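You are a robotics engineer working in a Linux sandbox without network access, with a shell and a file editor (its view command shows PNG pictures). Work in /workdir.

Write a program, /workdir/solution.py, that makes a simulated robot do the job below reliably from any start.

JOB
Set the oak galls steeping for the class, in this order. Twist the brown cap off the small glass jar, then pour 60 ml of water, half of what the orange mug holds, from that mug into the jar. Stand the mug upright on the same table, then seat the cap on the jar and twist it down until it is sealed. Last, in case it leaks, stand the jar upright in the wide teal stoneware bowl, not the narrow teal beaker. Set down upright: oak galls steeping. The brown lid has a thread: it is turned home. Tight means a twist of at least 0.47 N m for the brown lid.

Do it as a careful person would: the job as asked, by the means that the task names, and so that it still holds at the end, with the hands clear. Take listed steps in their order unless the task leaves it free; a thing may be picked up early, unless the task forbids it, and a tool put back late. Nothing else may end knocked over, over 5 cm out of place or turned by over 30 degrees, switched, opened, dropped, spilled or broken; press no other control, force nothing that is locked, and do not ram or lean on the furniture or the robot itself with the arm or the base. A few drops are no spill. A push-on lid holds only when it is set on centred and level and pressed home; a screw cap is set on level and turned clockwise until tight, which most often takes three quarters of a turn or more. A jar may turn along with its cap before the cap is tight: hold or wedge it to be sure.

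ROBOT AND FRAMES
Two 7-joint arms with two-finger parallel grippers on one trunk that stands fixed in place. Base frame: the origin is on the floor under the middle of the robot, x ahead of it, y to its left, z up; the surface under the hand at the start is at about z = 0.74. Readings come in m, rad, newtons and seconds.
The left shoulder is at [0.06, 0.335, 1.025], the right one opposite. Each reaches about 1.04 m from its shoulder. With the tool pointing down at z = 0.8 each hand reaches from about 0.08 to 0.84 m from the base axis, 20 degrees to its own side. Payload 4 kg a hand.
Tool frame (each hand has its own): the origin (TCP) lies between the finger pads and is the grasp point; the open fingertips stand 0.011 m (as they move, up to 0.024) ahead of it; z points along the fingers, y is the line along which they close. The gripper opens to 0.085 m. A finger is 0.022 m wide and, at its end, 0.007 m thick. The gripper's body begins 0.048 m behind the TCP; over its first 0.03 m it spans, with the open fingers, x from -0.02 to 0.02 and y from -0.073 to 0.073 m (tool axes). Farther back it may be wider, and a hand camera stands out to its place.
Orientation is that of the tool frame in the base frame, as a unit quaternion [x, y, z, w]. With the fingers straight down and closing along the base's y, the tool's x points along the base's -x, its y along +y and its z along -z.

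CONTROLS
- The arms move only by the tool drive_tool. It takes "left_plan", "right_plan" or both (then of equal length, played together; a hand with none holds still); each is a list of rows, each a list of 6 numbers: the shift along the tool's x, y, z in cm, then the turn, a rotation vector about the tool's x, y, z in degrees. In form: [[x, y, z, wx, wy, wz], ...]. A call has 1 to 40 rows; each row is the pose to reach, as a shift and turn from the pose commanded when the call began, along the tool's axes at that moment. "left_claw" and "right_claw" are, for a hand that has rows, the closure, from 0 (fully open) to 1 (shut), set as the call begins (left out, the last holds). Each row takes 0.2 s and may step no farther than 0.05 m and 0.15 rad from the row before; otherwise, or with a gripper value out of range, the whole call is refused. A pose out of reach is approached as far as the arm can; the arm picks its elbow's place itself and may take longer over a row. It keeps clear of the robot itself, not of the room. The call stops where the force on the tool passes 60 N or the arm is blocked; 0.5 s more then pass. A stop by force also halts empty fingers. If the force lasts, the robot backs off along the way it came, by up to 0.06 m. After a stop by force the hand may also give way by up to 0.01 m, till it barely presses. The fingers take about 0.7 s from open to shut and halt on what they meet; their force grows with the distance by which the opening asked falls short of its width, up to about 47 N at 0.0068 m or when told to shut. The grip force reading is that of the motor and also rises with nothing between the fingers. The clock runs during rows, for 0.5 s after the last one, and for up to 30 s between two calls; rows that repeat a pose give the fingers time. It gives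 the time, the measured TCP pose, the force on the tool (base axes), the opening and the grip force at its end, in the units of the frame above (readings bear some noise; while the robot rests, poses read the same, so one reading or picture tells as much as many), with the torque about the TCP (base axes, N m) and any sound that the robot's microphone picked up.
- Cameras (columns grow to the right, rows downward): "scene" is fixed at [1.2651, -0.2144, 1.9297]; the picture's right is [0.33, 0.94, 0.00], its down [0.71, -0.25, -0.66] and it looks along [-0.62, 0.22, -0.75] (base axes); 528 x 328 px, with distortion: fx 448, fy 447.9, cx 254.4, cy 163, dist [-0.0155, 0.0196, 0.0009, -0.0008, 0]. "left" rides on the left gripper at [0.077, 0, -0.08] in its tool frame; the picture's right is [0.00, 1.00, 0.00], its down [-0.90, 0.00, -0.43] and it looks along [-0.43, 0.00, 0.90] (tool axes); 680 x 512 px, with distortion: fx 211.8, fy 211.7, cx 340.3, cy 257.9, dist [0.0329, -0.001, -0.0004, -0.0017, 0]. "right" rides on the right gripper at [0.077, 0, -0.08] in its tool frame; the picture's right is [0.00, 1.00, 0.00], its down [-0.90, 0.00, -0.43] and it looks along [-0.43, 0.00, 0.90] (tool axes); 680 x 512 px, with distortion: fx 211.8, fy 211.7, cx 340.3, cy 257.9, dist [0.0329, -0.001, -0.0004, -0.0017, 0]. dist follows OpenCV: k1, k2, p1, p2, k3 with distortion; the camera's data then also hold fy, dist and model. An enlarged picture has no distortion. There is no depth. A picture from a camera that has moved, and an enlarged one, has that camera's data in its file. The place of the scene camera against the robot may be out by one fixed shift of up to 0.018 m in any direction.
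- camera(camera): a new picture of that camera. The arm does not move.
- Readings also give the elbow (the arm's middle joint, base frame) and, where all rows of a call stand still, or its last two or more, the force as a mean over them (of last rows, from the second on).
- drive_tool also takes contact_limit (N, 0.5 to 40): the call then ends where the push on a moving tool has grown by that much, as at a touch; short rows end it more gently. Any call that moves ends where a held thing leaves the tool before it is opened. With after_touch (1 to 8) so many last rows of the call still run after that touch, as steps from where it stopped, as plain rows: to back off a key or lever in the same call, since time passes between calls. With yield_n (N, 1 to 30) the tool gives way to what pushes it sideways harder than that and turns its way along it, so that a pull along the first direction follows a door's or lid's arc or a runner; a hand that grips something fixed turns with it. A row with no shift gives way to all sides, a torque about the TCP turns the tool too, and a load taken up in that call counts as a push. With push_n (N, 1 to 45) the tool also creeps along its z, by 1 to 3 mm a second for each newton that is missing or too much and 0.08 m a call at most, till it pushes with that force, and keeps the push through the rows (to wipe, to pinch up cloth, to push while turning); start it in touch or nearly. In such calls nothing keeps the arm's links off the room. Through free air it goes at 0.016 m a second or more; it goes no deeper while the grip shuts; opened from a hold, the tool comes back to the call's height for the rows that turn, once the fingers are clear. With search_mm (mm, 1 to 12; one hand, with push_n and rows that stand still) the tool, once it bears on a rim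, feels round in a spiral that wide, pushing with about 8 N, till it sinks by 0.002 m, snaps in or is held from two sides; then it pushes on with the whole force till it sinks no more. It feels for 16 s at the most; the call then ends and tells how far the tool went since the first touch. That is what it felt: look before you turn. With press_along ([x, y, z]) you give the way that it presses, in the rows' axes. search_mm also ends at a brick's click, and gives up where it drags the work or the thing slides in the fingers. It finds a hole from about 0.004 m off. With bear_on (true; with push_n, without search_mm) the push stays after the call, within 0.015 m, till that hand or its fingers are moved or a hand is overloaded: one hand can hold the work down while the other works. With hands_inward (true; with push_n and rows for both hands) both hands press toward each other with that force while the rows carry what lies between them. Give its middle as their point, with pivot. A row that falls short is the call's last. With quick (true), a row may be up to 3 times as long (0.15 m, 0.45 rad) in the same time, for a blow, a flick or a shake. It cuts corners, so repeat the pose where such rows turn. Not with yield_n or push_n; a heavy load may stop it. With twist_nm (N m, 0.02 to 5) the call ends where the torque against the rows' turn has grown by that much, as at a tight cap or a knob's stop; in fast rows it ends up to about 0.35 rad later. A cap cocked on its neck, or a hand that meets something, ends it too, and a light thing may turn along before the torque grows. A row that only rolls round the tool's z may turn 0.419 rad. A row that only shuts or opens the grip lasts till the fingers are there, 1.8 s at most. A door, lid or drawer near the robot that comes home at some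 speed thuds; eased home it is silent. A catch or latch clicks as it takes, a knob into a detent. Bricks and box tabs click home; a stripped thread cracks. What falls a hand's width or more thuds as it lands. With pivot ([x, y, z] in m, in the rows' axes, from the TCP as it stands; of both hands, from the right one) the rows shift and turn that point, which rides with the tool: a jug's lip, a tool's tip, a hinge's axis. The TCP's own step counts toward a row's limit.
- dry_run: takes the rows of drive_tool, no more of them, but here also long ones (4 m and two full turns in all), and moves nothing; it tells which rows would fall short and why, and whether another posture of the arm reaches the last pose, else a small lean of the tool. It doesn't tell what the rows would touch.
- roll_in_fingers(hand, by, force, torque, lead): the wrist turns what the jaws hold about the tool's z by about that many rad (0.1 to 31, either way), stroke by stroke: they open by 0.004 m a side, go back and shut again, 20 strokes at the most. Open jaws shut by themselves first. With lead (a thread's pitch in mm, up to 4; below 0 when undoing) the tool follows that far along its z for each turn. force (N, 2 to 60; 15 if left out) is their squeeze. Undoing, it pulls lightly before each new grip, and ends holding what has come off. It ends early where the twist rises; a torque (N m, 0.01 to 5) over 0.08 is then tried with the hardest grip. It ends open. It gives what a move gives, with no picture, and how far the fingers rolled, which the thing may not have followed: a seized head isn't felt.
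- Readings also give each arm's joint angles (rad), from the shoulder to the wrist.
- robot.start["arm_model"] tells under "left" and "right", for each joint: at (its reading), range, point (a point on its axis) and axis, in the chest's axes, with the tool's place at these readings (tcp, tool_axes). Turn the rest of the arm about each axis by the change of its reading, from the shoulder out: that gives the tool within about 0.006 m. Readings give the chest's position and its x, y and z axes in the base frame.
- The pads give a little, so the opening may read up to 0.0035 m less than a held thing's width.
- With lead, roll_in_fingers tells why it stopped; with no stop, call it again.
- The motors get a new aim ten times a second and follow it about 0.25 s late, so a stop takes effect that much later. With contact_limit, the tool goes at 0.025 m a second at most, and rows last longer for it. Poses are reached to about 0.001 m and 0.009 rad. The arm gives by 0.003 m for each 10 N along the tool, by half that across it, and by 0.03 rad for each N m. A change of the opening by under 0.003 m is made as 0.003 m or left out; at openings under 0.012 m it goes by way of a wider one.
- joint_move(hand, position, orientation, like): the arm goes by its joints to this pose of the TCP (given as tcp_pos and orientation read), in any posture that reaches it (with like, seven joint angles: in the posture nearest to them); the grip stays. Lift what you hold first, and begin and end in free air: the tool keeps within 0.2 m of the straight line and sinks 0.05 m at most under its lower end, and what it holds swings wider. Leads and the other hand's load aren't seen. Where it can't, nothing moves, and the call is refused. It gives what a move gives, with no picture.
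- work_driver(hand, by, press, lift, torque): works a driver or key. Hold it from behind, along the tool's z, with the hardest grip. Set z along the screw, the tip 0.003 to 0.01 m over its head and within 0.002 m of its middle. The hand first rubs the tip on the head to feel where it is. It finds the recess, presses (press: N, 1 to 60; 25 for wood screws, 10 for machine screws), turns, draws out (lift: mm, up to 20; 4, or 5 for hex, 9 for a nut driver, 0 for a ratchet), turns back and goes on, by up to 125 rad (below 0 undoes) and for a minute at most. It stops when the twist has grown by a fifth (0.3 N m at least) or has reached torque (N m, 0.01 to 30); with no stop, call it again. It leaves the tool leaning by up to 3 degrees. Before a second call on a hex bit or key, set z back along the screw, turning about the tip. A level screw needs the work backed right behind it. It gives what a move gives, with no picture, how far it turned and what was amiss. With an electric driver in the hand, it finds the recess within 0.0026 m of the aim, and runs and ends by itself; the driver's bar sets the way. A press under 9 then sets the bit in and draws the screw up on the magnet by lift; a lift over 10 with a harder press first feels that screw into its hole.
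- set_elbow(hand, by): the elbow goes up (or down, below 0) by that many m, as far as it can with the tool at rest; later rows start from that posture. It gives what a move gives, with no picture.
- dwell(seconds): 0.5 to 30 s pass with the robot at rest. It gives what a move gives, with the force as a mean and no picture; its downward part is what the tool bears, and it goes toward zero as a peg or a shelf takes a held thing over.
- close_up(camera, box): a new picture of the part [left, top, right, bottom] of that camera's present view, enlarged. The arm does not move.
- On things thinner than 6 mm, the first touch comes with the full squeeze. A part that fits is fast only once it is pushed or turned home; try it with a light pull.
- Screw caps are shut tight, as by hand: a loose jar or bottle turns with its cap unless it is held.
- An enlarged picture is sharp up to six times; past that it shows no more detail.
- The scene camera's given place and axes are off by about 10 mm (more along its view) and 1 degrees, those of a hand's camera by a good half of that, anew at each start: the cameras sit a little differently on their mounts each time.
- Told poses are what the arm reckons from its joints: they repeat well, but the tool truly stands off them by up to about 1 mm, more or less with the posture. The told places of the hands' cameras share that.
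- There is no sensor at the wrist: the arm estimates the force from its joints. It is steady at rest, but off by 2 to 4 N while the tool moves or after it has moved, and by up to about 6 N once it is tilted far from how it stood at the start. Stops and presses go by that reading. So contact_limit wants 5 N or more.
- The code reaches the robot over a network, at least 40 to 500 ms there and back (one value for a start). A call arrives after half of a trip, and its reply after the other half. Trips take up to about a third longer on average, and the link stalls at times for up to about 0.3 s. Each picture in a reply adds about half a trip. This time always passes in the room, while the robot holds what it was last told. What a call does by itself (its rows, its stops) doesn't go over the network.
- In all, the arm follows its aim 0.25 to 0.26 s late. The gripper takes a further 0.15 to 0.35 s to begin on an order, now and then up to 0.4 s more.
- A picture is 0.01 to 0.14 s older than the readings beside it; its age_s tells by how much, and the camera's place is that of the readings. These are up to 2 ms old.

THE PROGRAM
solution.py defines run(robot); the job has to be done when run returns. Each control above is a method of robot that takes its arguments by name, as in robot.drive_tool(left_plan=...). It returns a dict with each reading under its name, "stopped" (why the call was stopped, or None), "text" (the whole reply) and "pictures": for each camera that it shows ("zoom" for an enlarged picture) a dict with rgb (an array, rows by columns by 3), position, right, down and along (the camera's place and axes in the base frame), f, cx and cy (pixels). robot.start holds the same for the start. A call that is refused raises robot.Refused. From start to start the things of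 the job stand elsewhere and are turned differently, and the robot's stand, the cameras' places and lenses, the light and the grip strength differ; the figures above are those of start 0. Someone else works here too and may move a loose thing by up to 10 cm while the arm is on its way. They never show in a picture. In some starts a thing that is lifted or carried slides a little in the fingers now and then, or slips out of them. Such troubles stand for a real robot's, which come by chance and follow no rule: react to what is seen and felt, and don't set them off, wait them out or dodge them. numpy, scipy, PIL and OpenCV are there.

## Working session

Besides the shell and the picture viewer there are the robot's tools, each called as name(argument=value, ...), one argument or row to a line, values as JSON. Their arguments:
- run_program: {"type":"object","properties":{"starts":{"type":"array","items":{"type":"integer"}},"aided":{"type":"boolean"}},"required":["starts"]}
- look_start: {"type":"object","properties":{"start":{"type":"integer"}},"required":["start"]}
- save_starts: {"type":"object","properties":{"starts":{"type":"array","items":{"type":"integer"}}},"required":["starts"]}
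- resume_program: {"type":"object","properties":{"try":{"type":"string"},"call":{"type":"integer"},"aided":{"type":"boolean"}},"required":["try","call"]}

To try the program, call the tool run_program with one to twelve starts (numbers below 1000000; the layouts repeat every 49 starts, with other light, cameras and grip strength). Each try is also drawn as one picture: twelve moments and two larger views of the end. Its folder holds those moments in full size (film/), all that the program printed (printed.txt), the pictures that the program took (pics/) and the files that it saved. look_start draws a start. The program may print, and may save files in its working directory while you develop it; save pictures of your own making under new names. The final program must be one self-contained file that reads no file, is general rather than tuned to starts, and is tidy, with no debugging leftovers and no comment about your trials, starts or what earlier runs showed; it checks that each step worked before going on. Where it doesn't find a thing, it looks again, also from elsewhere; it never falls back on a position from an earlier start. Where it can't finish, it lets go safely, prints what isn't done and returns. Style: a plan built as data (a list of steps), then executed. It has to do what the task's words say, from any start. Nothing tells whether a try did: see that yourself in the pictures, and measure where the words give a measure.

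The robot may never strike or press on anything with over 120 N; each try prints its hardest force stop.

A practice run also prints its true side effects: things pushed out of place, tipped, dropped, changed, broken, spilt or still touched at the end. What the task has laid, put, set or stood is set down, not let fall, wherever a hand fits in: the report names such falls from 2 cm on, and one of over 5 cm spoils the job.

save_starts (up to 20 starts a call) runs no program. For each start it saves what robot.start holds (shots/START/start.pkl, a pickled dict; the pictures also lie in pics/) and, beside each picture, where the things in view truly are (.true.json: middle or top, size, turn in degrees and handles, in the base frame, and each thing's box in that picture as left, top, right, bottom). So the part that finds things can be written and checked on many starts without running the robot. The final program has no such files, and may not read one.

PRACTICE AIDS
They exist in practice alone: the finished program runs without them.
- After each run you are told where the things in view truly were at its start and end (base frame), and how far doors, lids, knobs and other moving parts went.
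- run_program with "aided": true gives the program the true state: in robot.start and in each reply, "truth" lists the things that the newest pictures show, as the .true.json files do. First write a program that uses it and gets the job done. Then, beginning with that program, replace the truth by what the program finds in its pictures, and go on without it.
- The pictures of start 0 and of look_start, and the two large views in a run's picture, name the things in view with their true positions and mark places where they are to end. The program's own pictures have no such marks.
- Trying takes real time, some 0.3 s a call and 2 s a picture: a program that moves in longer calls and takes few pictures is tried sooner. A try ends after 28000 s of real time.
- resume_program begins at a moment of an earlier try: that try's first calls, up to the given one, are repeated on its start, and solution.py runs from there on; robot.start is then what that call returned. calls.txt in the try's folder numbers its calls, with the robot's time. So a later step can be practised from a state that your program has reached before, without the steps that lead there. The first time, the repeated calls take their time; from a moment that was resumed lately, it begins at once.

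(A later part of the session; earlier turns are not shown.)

View /workdir/dev/m1.png

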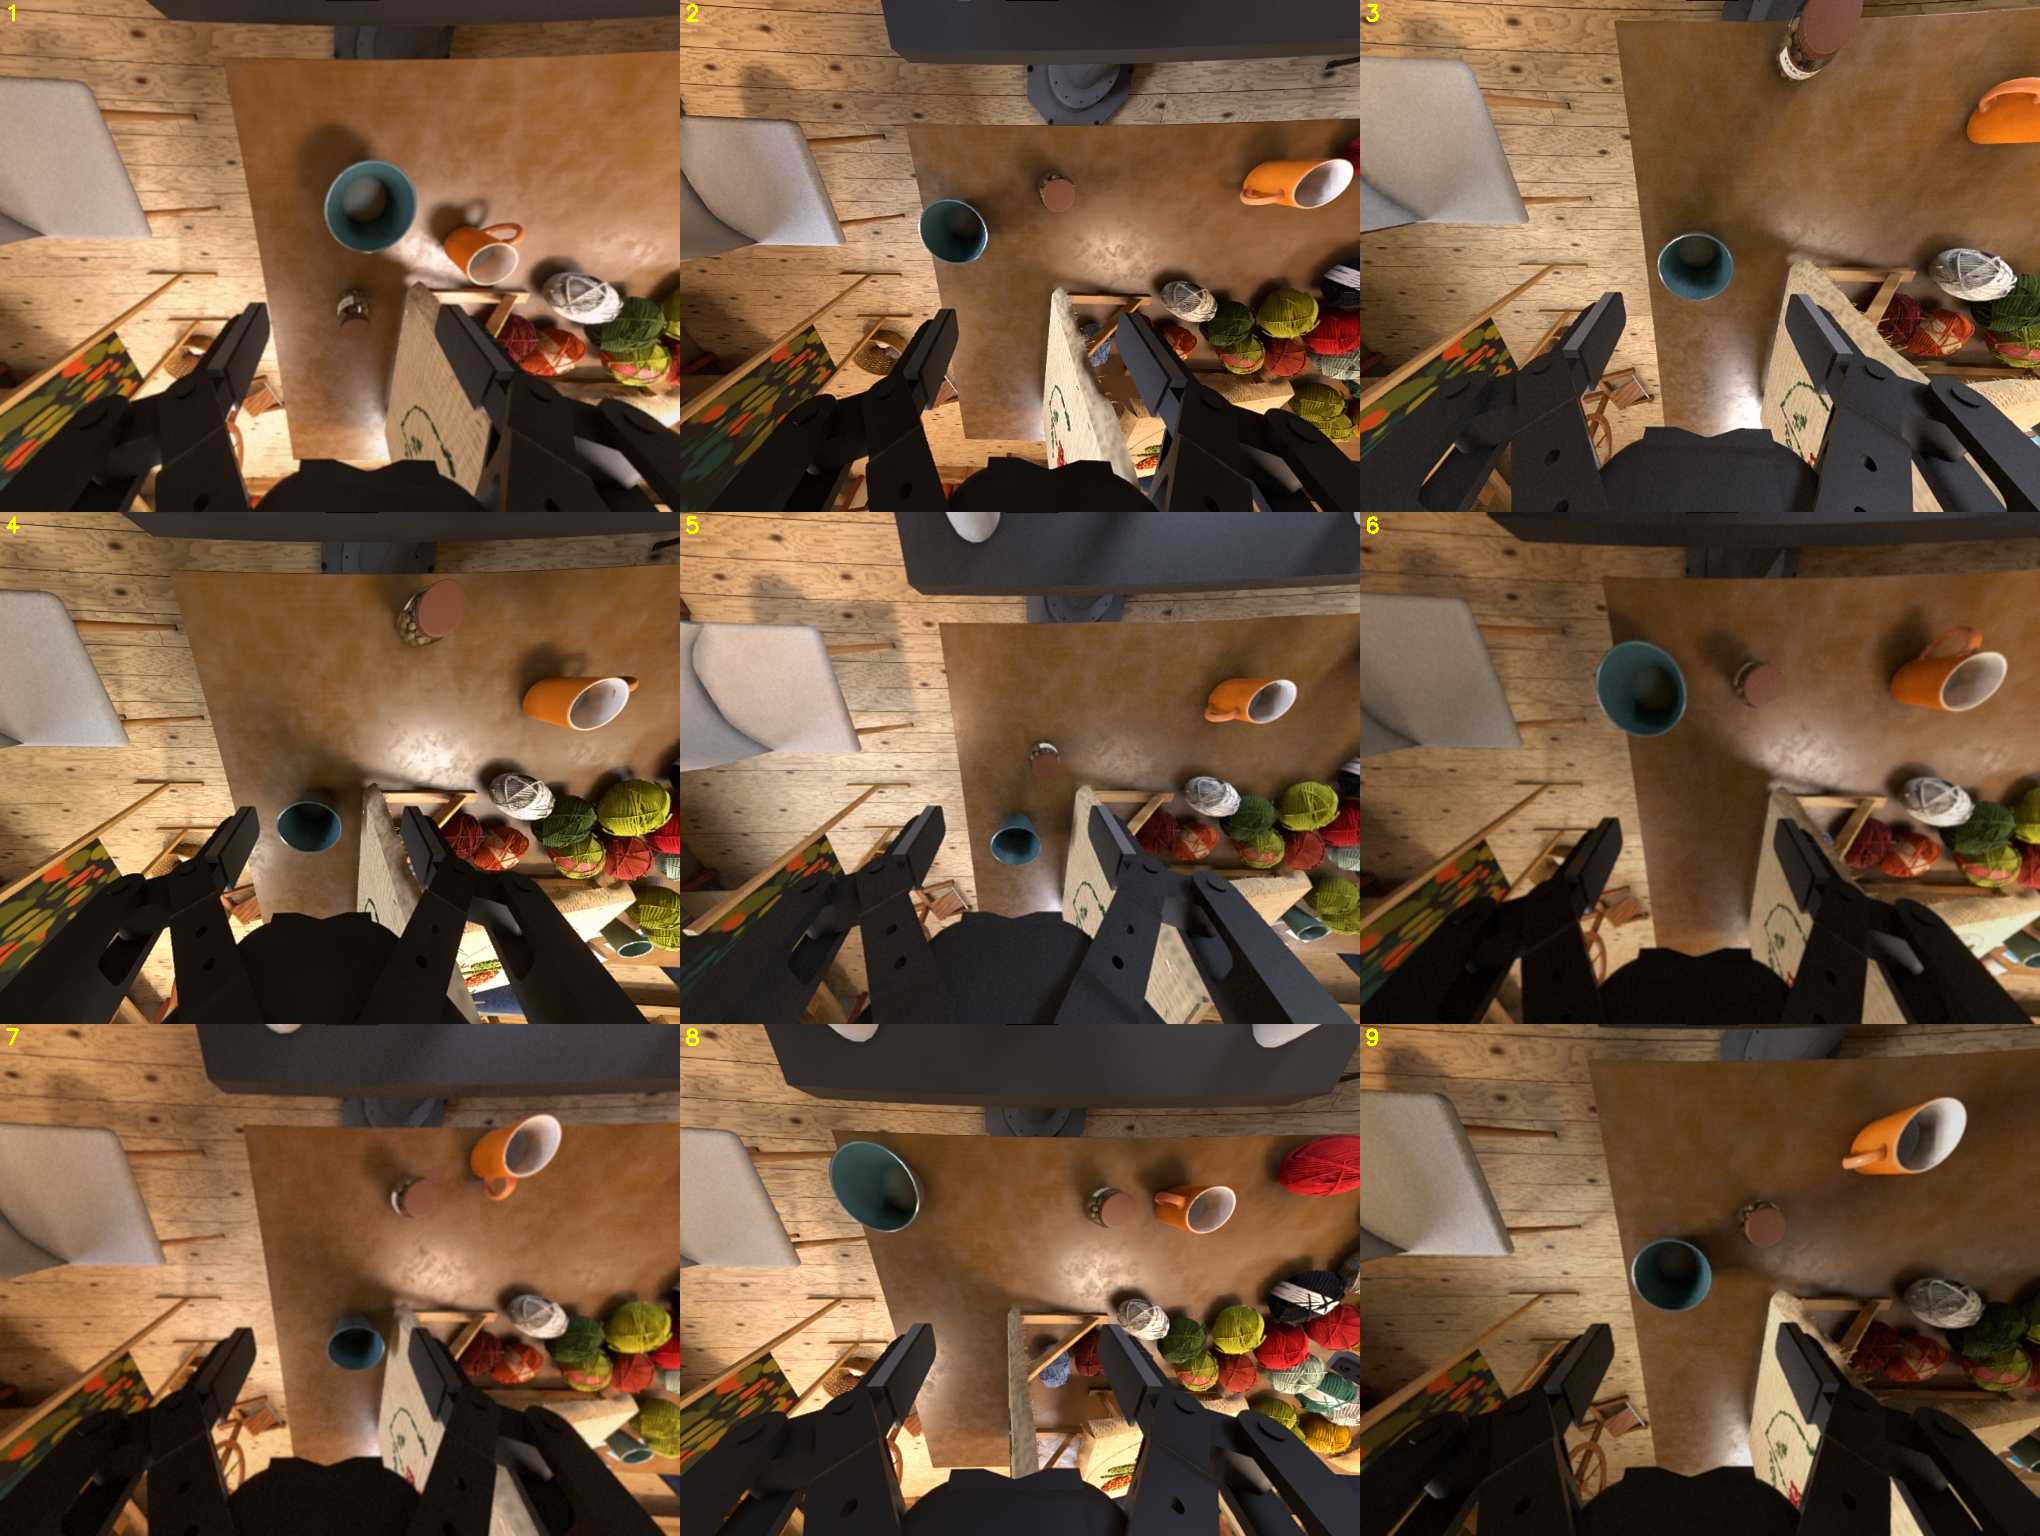

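View /workdir/dev/m.png

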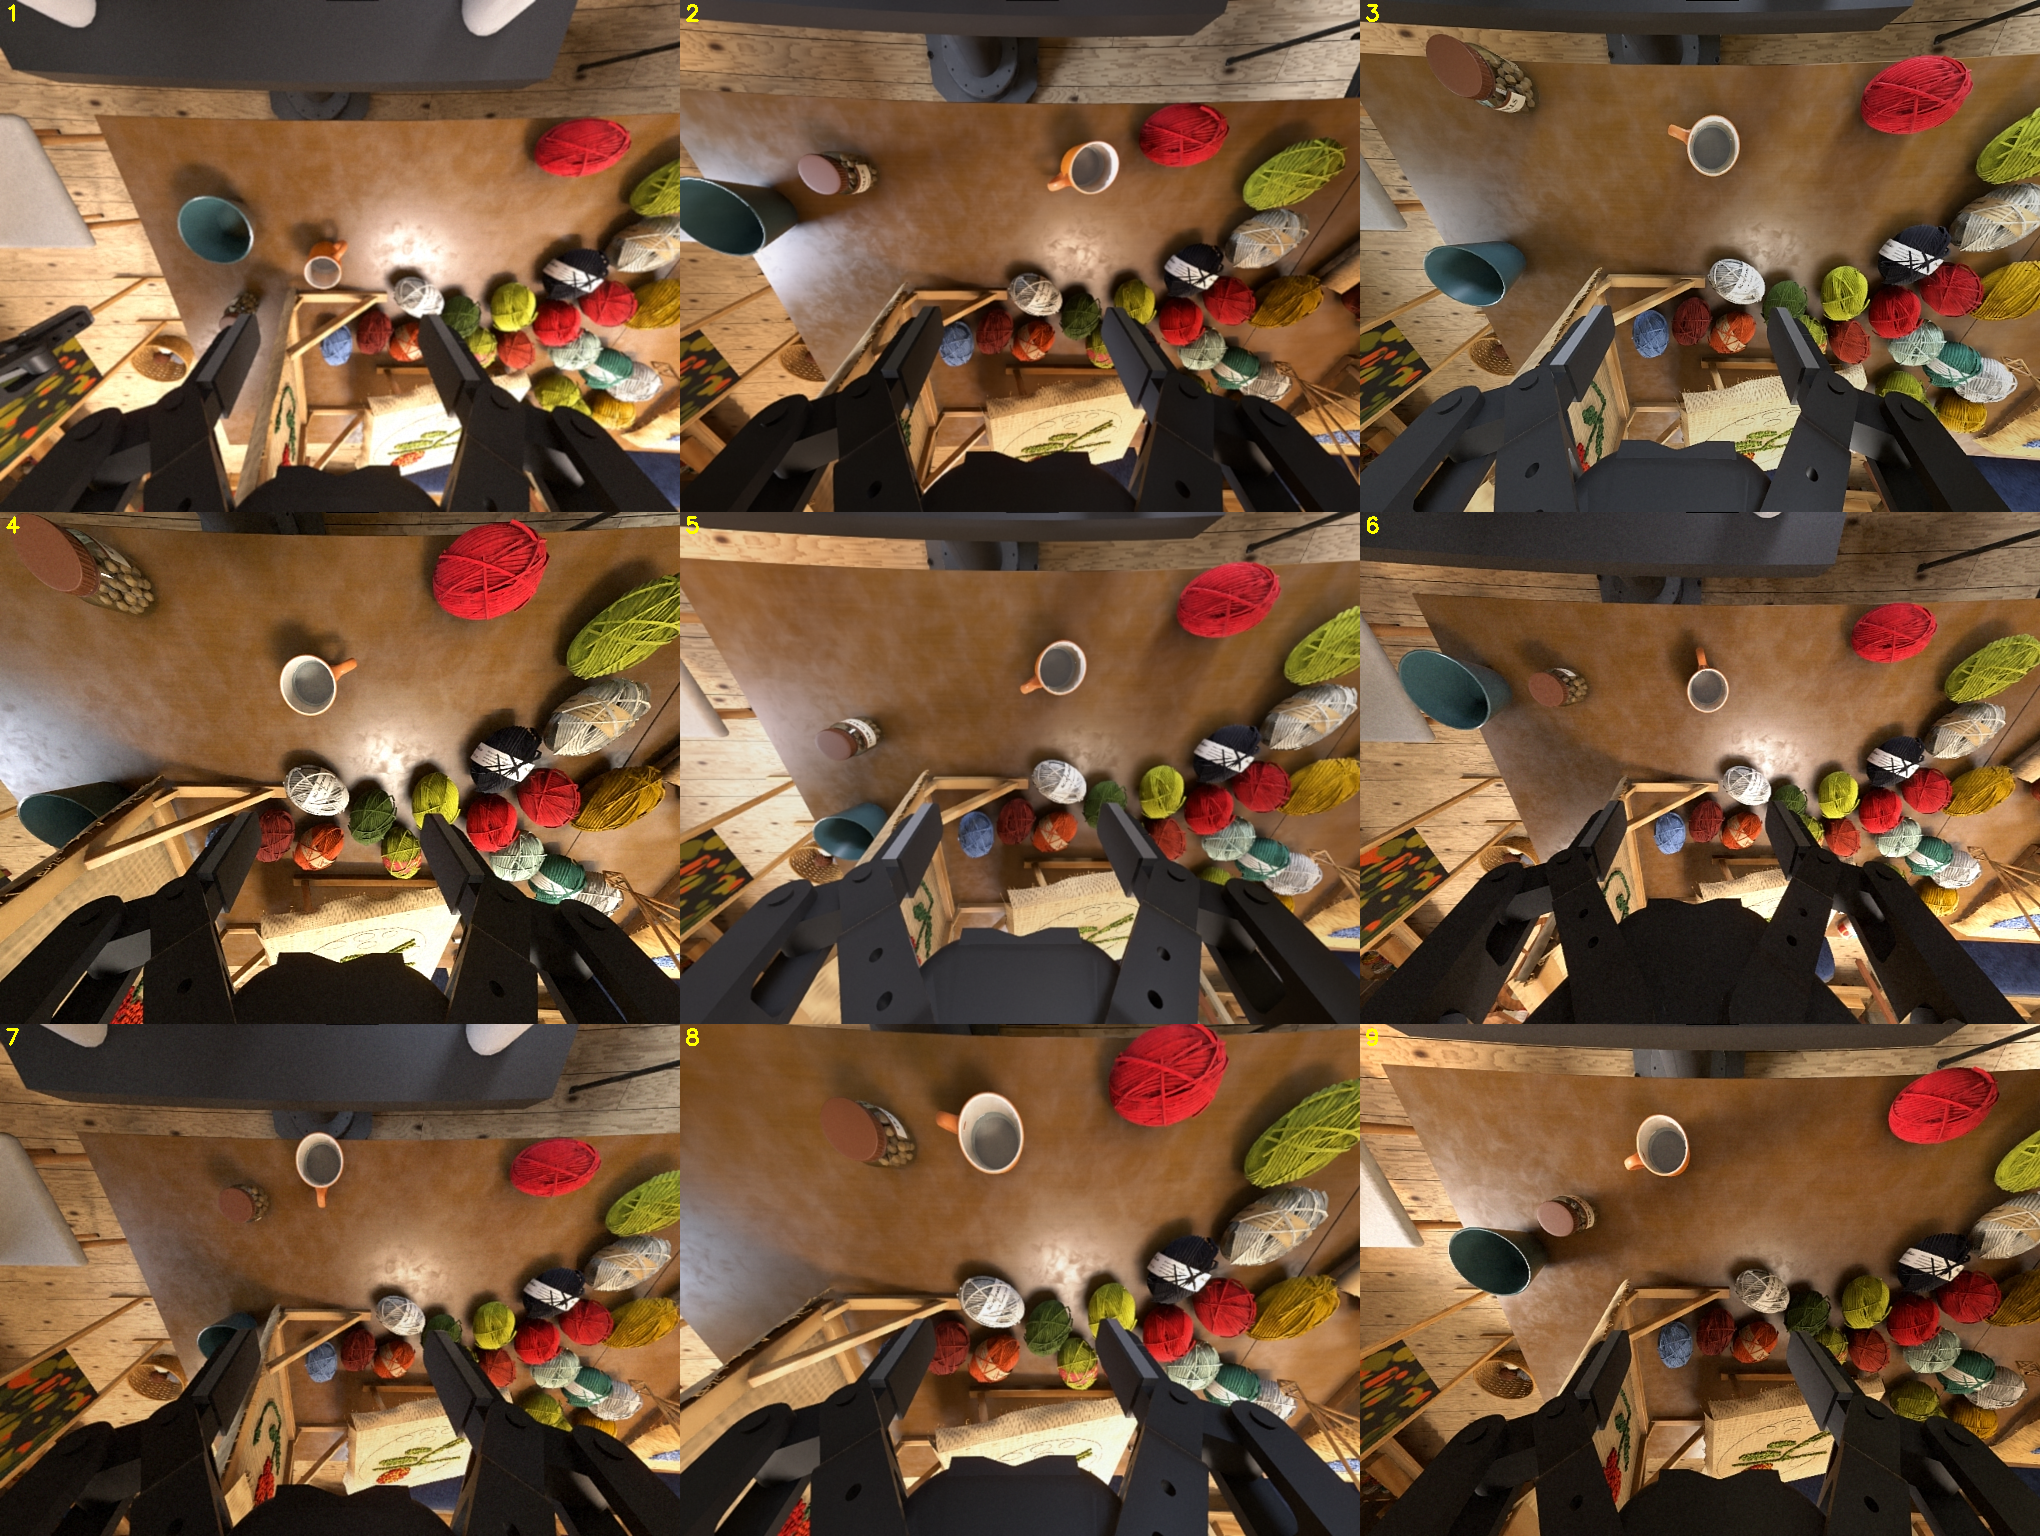

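```bash
cd /workdir; cat > dev/cam.py <<'E'
import numpy as np, cv2, pickle, json, glob
def proj(p,X):
    X=np.asarray(X,float)-np.asarray(p['position'])
    z=X@np.asarray(p['along']); x=X@np.asarray(p['right'])/z; y=X@np.asarray(p['down'])/z
    d=p.get('dist')
    if d is not None:
        k1,k2,p1,p2,k3=d; r2=x*x+y*y; g=1+k1*r2+k2*r2*r2+k3*r2**3
        x,y=x*g+2*p1*x*y+p2*(r2+2*x*x), y*g+p1*(r2+2*y*y)+2*p2*x*y
    u=p['f']*x+p['cx']; v=p.get('fy',p['f'])*y+p['cy']
    return np.stack([np.where(z>0,u,-1e4),np.where(z>0,v,-1e4)],-1)
def ray(p,uv):
    uv=np.asarray(uv,float).reshape(-1,1,2)
    K=np.array([[p['f'],0,p['cx']],[0,p.get('fy',p['f']),p['cy']],[0,0,1]])
    n=cv2.undistortPointsIter(uv,K,np.asarray(p.get('dist',np.zeros(5)),float),None,None,(3,30,1e-9)).reshape(-1,2)
    d=n[:,:1]*np.asarray(p['right'])+n[:,1:]*np.asarray(p['down'])+np.asarray(p['along'])
    return d/np.linalg.norm(d,axis=1,keepdims=True)
def hit(p,uv,z):
    d=ray(p,uv); o=np.asarray(p['position']); return o+d*((z-o[2])/d[:,2:])
def rect(p,z,x0,x1,y0,y1,res):
    xs=np.arange(x0,x1,res); ys=np.arange(y0,y1,res)
    X=np.stack(list(np.meshgrid(xs,ys,indexing='ij'))+[np.full((len(xs),len(ys)),z)],-1)
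    uv=proj(p,X).astype(np.float32)
    return cv2.remap(p['rgb'],uv[...,0],uv[...,1],cv2.INTER_LINEAR)
def start(s): return pickle.load(open(f'/workdir/shots/{s}/start.pkl','rb'))
def truth(s):
    T={}
    for f in glob.glob(f'/workdir/shots/{s}/pics/*.true.json'):
        for t in json.load(open(f))['things']: T[t['name']]=t
    return T
def loadpic(path):
    p=json.load(open(path[:-4]+'.json')); p['rgb']=cv2.imread(path)[...,::-1].copy()
    for k in ('position','right','down','along'): p[k]=np.array(p[k])
    return p
def tri(obs):
    A=np.zeros((3,3));b=np.zeros(3)
    for p,uv in obs:
        d=ray(p,uv)[0]; M=np.eye(3)-np.outer(d,d); A+=M; b+=M@p['position']
    return np.linalg.solve(A,b)
E
cat > dev/r1.py <<'E'
from cam import *
ims=[]
for s,c in ((8,'right'),(5,'left')):
    p=start(s)['pictures'][c]
    im=rect(p,0.74,0.1,1.0,-0.6,0.7,0.0015)
    for x in np.arange(0.1,1.0,0.1):
        r=int((x-0.1)/0.0015); cv2.line(im,(0,r),(im.shape[1],r),(255,255,0),1); cv2.putText(im,f'{x:.1f}',(0,r-2),0,0.4,(255,255,255))
    for y in np.arange(-0.6,0.7,0.1):
        r=int((y+0.6)/0.0015); cv2.line(im,(r,0),(r,im.shape[0]),(255,255,0),1); cv2.putText(im,f'{y:.1f}',(r,12),0,0.4,(255,255,255))
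    ims.append(im)
cv2.imwrite('m.png',np.vstack(ims)[...,::-1])
E
cd dev; python3 r1.py
```

```text
(no output)
```

View /workdir/dev/m.png

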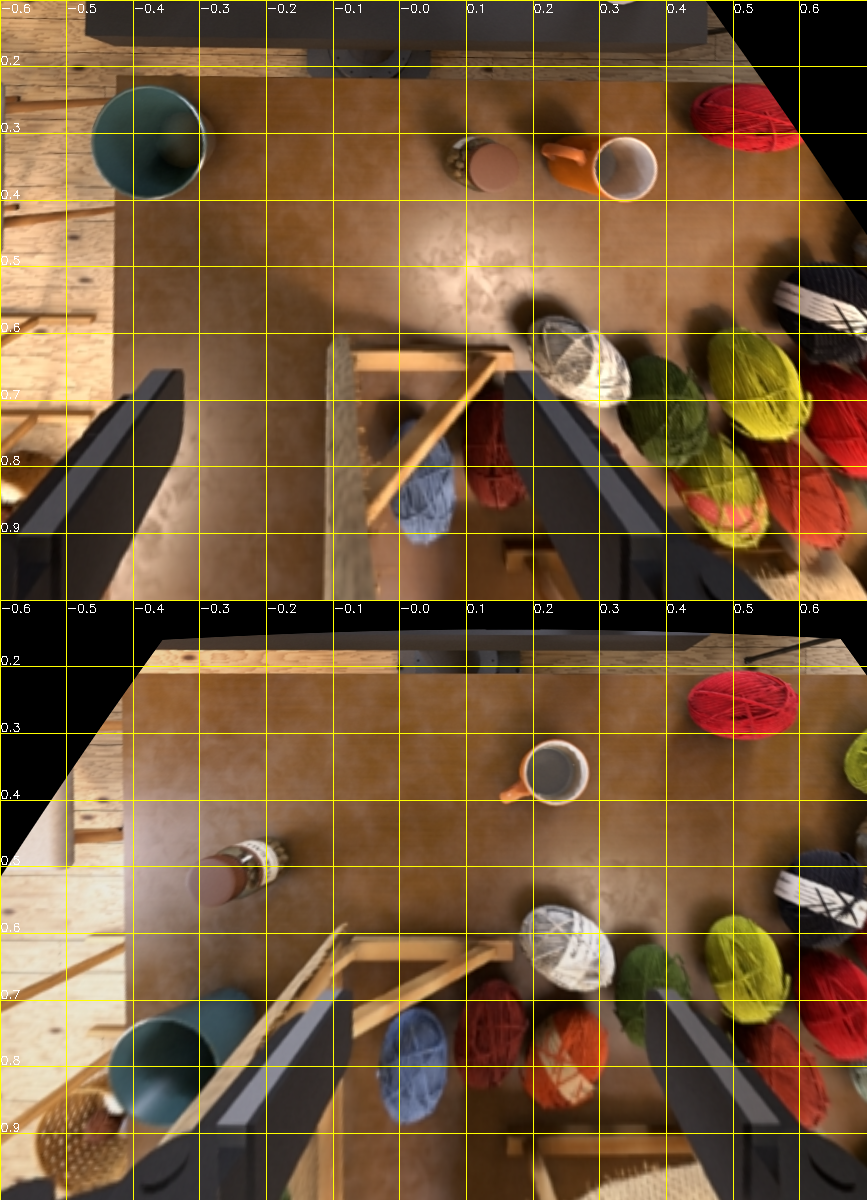

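```bash
cd /workdir/dev; cat > t1.py <<'E'
from cam import *
o=[(start(4)['pictures']['scene'],(226,134)),(start(8)['pictures']['scene'],(265,141)),(start(5)['pictures']['scene'],(245,67)),(start(3)['pictures']['scene'],(1400-1056,12))]
print(tri(o[:3]))
# platform
print(tri([(start(1)['pictures']['scene'],(148,100)),(start(5)['pictures']['scene'],(651-528,462-328)),(start(9)['pictures']['scene'],(1222-1056,785-656))]))
for s in range(0,60,1):
    st=start(s)
    o=[]
    for h in ('left','right'):
        p=st['pictures'][h]
        from scipy.spatial.transform import Rotation as R
        Rm=R.from_quat(st[h+'_orientation']).as_matrix()
        o.append((np.round(st[h+'_tcp_pos'],2).tolist(),np.round(Rm.T@(p['position']-st[h+'_tcp_pos']),3).tolist(),np.round(Rm.T@p['along'],2).tolist(),round(p['f'])))
    if s<25: print(s,o[0],o[1][0],o[1][1],o[1][3], st['pictures']['scene']['position'].round(2),st['pictures']['scene']['f'])
E
python3 t1.py
```

```text
[ 0.64494248 -0.06235576  1.2025038 ]
[ 0.10822914 -0.48445793  0.71644012]
0 ([0.4, 0.22, 1.16], [0.076, 0.0, -0.08], [-0.43, 0.0, 0.9], 212) [0.43, -0.17, 1.1] [0.077, -0.0, -0.08] 212 [ 1.27 -0.21  1.93] 448.0
1 ([0.37, 0.09, 1.16], [0.078, 0.001, -0.08], [-0.43, 0.0, 0.9], 212) [0.42, -0.19, 1.08] [0.077, 0.001, -0.081] 212 [1.04 0.06 1.64] 329.2
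2 ([0.43, 0.15, 1.13], [0.076, -0.0, -0.08], [-0.43, 0.0, 0.9], 212) [0.4, -0.22, 1.16] [0.077, -0.0, -0.08] 212 [0.94 0.77 1.86] 442.8
3 ([0.43, 0.16, 1.12], [0.076, 0.0, -0.08], [-0.43, 0.0, 0.9], 212) [0.46, -0.29, 1.09] [0.077, 0.0, -0.08] 212 [-0.09 -0.4   1.72] 448.0
4 ([0.46, 0.29, 1.08], [0.076, 0.001, -0.08], [-0.43, -0.0, 0.9], 212) [0.43, -0.16, 1.09] [0.077, -0.0, -0.08] 212 [ 1.04 -0.24  1.57] 335.6
5 ([0.43, 0.15, 1.14], [0.077, 0.001, -0.08], [-0.43, -0.0, 0.9], 212) [0.38, -0.25, 1.17] [0.077, 0.0, -0.081] 212 [ 1.21 -0.04  1.45] 376.9
6 ([0.41, 0.21, 1.17], [0.076, 0.001, -0.079], [-0.43, 0.0, 0.9], 212) [0.43, -0.16, 1.1] [0.077, 0.001, -0.081] 212 [0.68 0.7  1.53] 324.4
7 ([0.37, 0.09, 1.17], [0.076, -0.0, -0.08], [-0.43, 0.0, 0.9], 212) [0.39, -0.25, 1.14] [0.077, -0.0, -0.081] 212 [ 1.08 -0.32  1.53] 373.5
8 ([0.46, 0.29, 1.07], [0.077, 0.001, -0.08], [-0.43, 0.0, 0.9], 212) [0.37, -0.07, 1.15] [0.077, 0.0, -0.08] 212 [ 1.1  -0.16  1.59] 367.0
9 ([0.46, 0.05, 1.15], [0.076, 0.0, -0.08], [-0.43, -0.0, 0.9], 212) [0.45, -0.31, 1.09] [0.077, -0.0, -0.081] 212 [ 1.15 -0.06  1.57] 354.5
10 ([0.37, 0.09, 1.16], [0.077, -0.001, -0.08], [-0.43, -0.0, 0.9], 212) [0.38, -0.26, 1.17] [0.077, -0.0, -0.08] 212 [0.86 0.56 1.48] 305.8
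11 ([0.45, 0.1, 1.1], [0.077, 0.001, -0.08], [-0.43, 0.0, 0.9], 212) [0.47, -0.27, 1.08] [0.077, 0.001, -0.08] 212 [1.45 0.06 1.81] 446.2
12 ([0.45, 0.11, 1.08], [0.077, -0.001, -0.08], [-0.43, 0.0, 0.9], 212) [0.4, -0.23, 1.15] [0.076, -0.0, -0.078] 212 [ 1.09 -0.31  1.63] 357.4
13 ([0.44, 0.15, 1.09], [0.076, 0.001, -0.08], [-0.43, -0.0, 0.9], 212) [0.39, -0.25, 1.11] [0.077, 0.0, -0.08] 212 [0.99 0.02 1.71] 336.6
14 ([0.44, 0.13, 1.12], [0.078, 0.0, -0.08], [-0.43, -0.0, 0.9], 212) [0.41, -0.2, 1.1] [0.077, 0.0, -0.081] 212 [0.81 0.8  1.85] 448.0
15 ([0.44, 0.12, 1.14], [0.076, 0.001, -0.08], [-0.43, -0.0, 0.9], 212) [0.46, -0.29, 1.1] [0.077, 0.0, -0.081] 212 [1.08 0.91 2.17] 448.0
16 ([0.45, 0.1, 1.12], [0.078, -0.0, -0.08], [-0.43, -0.0, 0.9], 212) [0.46, -0.29, 1.09] [0.077, 0.0, -0.08] 212 [1.17 0.12 1.54] 319.9
17 ([0.4, 0.23, 1.1], [0.076, -0.001, -0.08], [-0.43, -0.0, 0.9], 212) [0.45, -0.08, 1.07] [0.077, -0.001, -0.08] 212 [ 1.15 -0.22  1.53] 437.1
18 ([0.43, 0.17, 1.15], [0.077, -0.001, -0.08], [-0.43, -0.0, 0.9], 212) [0.43, -0.16, 1.15] [0.077, -0.0, -0.08] 212 [ 1.19 -0.17  2.02] 448.0
19 ([0.37, 0.08, 1.15], [0.078, 0.001, -0.08], [-0.43, 0.0, 0.9], 212) [0.47, -0.28, 1.08] [0.077, 0.0, -0.08] 212 [ 0.84 -0.5   1.72] 310.4
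20 ([0.46, 0.06, 1.1], [0.077, -0.001, -0.08], [-0.43, 0.0, 0.9], 212) [0.4, -0.22, 1.15] [0.077, -0.0, -0.08] 212 [ 1.06 -0.41  1.61] 448.0
21 ([0.43, 0.16, 1.09], [0.076, -0.0, -0.08], [-0.43, 0.0, 0.9], 212) [0.41, -0.21, 1.11] [0.077, -0.0, -0.081] 212 [0.89 0.54 1.54] 319.9
22 ([0.37, 0.08, 1.15], [0.078, 0.0, -0.08], [-0.43, -0.0, 0.9], 212) [0.45, -0.3, 1.11] [0.077, 0.0, -0.08] 212 [0.88 0.55 1.53] 300.7
23 ([0.44, 0.12, 1.13], [0.077, 0.001, -0.08], [-0.43, -0.0, 0.9], 212) [0.35, -0.13, 1.16] [0.077, 0.0, -0.081] 212 [ 0.08 -0.59  1.45] 448.0
24 ([0.43, 0.17, 1.09], [0.076, 0.001, -0.08], [-0.43, -0.0, 0.9], 212) [0.41, -0.2, 1.08] [0.076, 0.0, -0.081] 212 [ 1.19 -0.17  1.53] 390.4
```

```bash
cd /workdir; cat > dev/lib0.py <<'E'
import numpy as np, cv2, json, pickle
from scipy.spatial.transform import Rotation as Rot
def Rz(a): return Rot.from_euler('z',a,degrees=True).as_matrix()
def Ry(a): return Rot.from_euler('y',a,degrees=True).as_matrix()
def Rx(a): return Rot.from_euler('x',a,degrees=True).as_matrix()
DOWN=np.diag([-1.,1,-1])
def down(yaw=0): return Rz(yaw)@DOWN
class B:
    def __init__(s,robot):
        s.r=robot; s.st=dict(robot.start); s.cmd={}
        for h in ('left','right'): s.sync(h)
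    def meas(s,h): return np.array(s.st[h+'_tcp_pos']),Rot.from_quat(s.st[h+'_orientation']).as_matrix()
    def sync(s,h): s.cmd[h]=s.meas(h)
    def call(s,name,show=True,**k):
        r=getattr(s.r,name)(**k); s.st.update(r)
        if show: print('>>',name,{a:(b if 'plan' not in a else len(b)) for a,b in k.items()},list(r.get('pictures',{})),'\n  ',r['text'].replace('\n',' | ') if show==2 else s.brief(r))
        return r
    def brief(s,r):
        return ' '.join(f"{h[0]}:{r.get(h+'_tcp_pos')} F{r.get(h+'_contact_force')} M{r.get(h+'_moment')} w{r.get(h+'_grip_width')} g{r.get(h+'_finger_force')}" for h in ('left','right'))+f" t{r.get('time')} stop={r.get('stopped')}"
    def rows(s,h,poses):
        p0,R0=s.cmd[h]
        return [list(map(float,np.r_[R0.T@(p-p0)*100,Rot.from_matrix(R0.T@R).as_rotvec(degrees=True)])) for p,R in poses]
    def line(s,a,b,step=0.04,turn=0.13):
        w=Rot.from_matrix(a[1].T@b[1]).as_rotvec()
        n=max(1,int(np.ceil(max(np.linalg.norm(b[0]-a[0])/step,np.linalg.norm(w)/turn))))
        return [(a[0]+(b[0]-a[0])*t,a[1]@Rot.from_rotvec(w*t).as_matrix()) for t in np.arange(1,n+1)/n]
    def play(s,h,poses,claw=None,show=True,**k):
        for i in range(0,len(poses),20):
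            ch=poses[i:i+20]; a={h+'_plan':s.rows(h,ch)}
            if claw is not None: a[h+'_claw']=claw
            r=s.call('drive_tool',show=show,**a,**k)
            if r['stopped']: s.sync(h); return r
            s.cmd[h]=ch[-1]
        return r
    def go(s,h,p=None,R=None,step=0.04,turn=0.13,**k):
        a=s.cmd[h]; b=(a[0] if p is None else np.array(p,float),a[1] if R is None else R)
        return s.play(h,s.line(a,b,step,turn),**k)
    def claw(s,h,c,n=6,**k): return s.play(h,[s.cmd[h]]*n,claw=c,**k)
    def truth(s):
        return {t['name']:t for t in s.st['truth']} if isinstance(s.st['truth'],list) else s.st['truth']
E
cat > dev/e1.py <<'E'
def run(robot):
    b=B(robot); print(robot.start['truth'])
    jar=np.array([0.309,-0.022,0]); mug=np.array([0.402,0.128,0])
    b.go('left',mug+[0,0,0.95],down(23),show=2)
    b.call('camera',camera='left',show=2)
    b.call('close_up',camera='left',box=[270,130,410,270],show=2)
    b.go('left',[0.40,0.3,1.0],down(0))
    b.go('right',jar+[0,0,0.95],down(0))
    b.call('camera',camera='right')
    b.call('close_up',camera='scene',box=[130,60,290,200])
    b.go('right',jar+[0,0,0.840],down(0),show=2)
    b.claw('right',1,show=2)
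    b.call('camera',camera='right')
    b.call('close_up',camera='scene',box=[150,80,270,200])
    b.go('right',jar+[0,0,0.85],down(0),step=0.005)
    for d in (0.5,0.5,0.5,1,1,1,3,3,3,10,10,10):
        b.call('dwell',seconds=d,show=2 if d==10 else True)
    b.go('left',[0.40,0.25,1.0],down(30))
    b.call('dwell',seconds=3)
    b.call('dwell',seconds=3)
    b.go('right',jar+[0,0,0.835],down(0),step=0.005,contact_limit=6,show=2)
    b.claw('right',0)
    b.go('right',jar+[0,0,0.95],down(0))
    print(b.st['truth'])
E
cat dev/lib0.py dev/e1.py > solution.py
```

```text
(no output)
```

run_program(
  starts=[0],
  aided=true,
)

```text
start 0: the program ran to its end; ended at 77 s after 30 calls; force stops 0; side effects: none; picture: runs/004_start0/film.png
truly, at the start (base frame, m): oak gall jar middle [0.309, -0.022, 0.789], turned -60.0 degrees; mug middle [0.402, 0.128, 0.787], turned 113.0 degrees; far class table top [0.85, 0.225, 0.74], turned 180.0 degrees; stoneware bowl middle [0.525, -0.185, 0.786], turned -90.0 degrees; brown lid middle [0.309, -0.022, 0.834], turned -60.0 degrees
truly, at the end (base frame, m): oak gall jar middle [0.31, -0.022, 0.789], turned -60.0 degrees; mug middle [0.402, 0.128, 0.787], turned 113.0 degrees; far class table top [0.85, 0.225, 0.74], turned 180.0 degrees; stoneware bowl middle [0.525, -0.185, 0.786], turned -90.0 degrees; brown lid middle [0.31, -0.022, 0.834], turned -60.0 degrees; yarn ball middle [0.325, 0.48, 0.78], turned -100.0 degrees; yarn ball middle [0.66, 0.242, 0.78], turned -120.0 degrees; yarn ball middle [0.727, 0.357, 0.78], turned 160.0 degrees; yarn ball middle [0.688, 0.487, 0.78], turned 180.0 degrees; yarn ball middle [0.591, 0.592, 0.78], turned 160.0 degrees
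344, 1.439] | right_tcp_pos: [0.3089, -0.0214, 0.841] | right_orientation: [0.0, 1.0, 0.0, 0.0] | right_contact_force: [0.5, 0.3, -1.8] | right_moment: [0.23, 0.04, 0.09] | right_grip_width: 0.0593 | right_finger_force: 47.2 | right_joint angles: [0.422, 0.6, -0.668, 1.953, 0.527, 0.768, 1.745] | right_elbow: [0.277, -0.2399, 1.3739] | right joints allow a turn about the tool's z of: [6.109, -1.92] | chest position: [0.0001, -0.0001, 1.0248] | chest axes: [[1.0, 0.0, 0.0], [0.0, 1.0, 0.0], [0.0, 0.0, 1.0]] | stopped in row 4 (right hand): the force on the tool changed by as much as was asked; the commanded pose now lies on the row's line, as far along as the tool got
>> drive_tool {'right_plan': 6, 'right_claw': 0} [] 
   l:[0.4001, 0.2499, 1.0004] F[-0.6, 0.9, -1.5] M[-0.09, -0.12, 0.08] w0.0851 g0.0 r:[0.3089, -0.0213, 0.841] F[0.3, 0.3, 0.8] M[0.23, -0.05, 0.11] w0.0851 g0.0 t75.8 stop=None
>> drive_tool {'right_plan': 3} [] 
   l:[0.4002, 0.2499, 1.0004] F[-0.3, 0.5, -1.3] M[-0.03, -0.09, 0.04] w0.0851 g0.1 r:[0.3093, -0.0221, 0.9501] F[0.5, 0.7, -1.9] M[0.21, 0.05, -0.2] w0.0851 g0.1 t77.0 stop=None
[{'name': 'oak gall jar', 'centre': [0.31, -0.022, 0.789], 'size': [0.07, 0.07, 0.098], 'yaw': -60.0, 'tilt': 0, 'foot_top_z': [0.74, 0.838]}, {'name': 'mug', 'centre': [0.402, 0.128, 0.787], 'size': [0.116, 0.078, 0.095], 'yaw': 113.0, 'tilt': 0, 'foot_top_z': [0.74, 0.835], 'handles': [[0.381, 0.178, 0.795]]}, {'name': 'far class table', 'top': [0.85, 0.225, 0.74], 'size': [1.1, 1.23], 'yaw': 180.0}, {'name': 'stoneware bowl', 'centre': [0.525, -0.185, 0.786], 'size': [0.14, 0.133, 0.091], 'yaw': -90.0, 'tilt': 0, 'foot_top_z': [0.74, 0.831]}, {'name': 'brown lid', 'centre': [0.31, -0.022, 0.834], 'size': [0.06, 0.059, 0.015], 'yaw': -60.0, 'tilt': 0, 'foot_top_z': [0.826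, 0.841]}, {'name': 'yarn ball', 'centre': [0.325, 0.48, 0.78], 'size': [0.133, 0.09, 0.08], 'yaw': -100.0, 'tilt': 0, 'foot_top_z': [0.74, 0.82]}, {'name': 'yarn ball', 'centre': [0.66, 0.242, 0.78], 'size': [0.133, 0.09, 0.08], 'yaw': -120.0, 'tilt': 0, 'foot_top_z': [0.74, 0.82]}, {'name': 'yarn ball', 'centre': [0.727, 0.357, 0.78], 'size': [0.133, 0.09, 0.08], 'yaw': 160.0, 'tilt': 0, 'foot_top_z': [0.74, 0.82]}, {'name': 'yarn ball', 'centre': [0.688, 0.487, 0.78], 'size': [0.133, 0.09, 0.08], 'yaw': 180.0, 'tilt': 0, 'foot_top_z': [0.74, 0.82]}, {'name': 'yarn ball', 'centre': [0.591, 0.592, 0.78], 'size': [0.133, 0.09, 0.08], 'yaw': 160.0, 'tilt': 0, 'foot_top_z': [0.74, 0.82]}]
```

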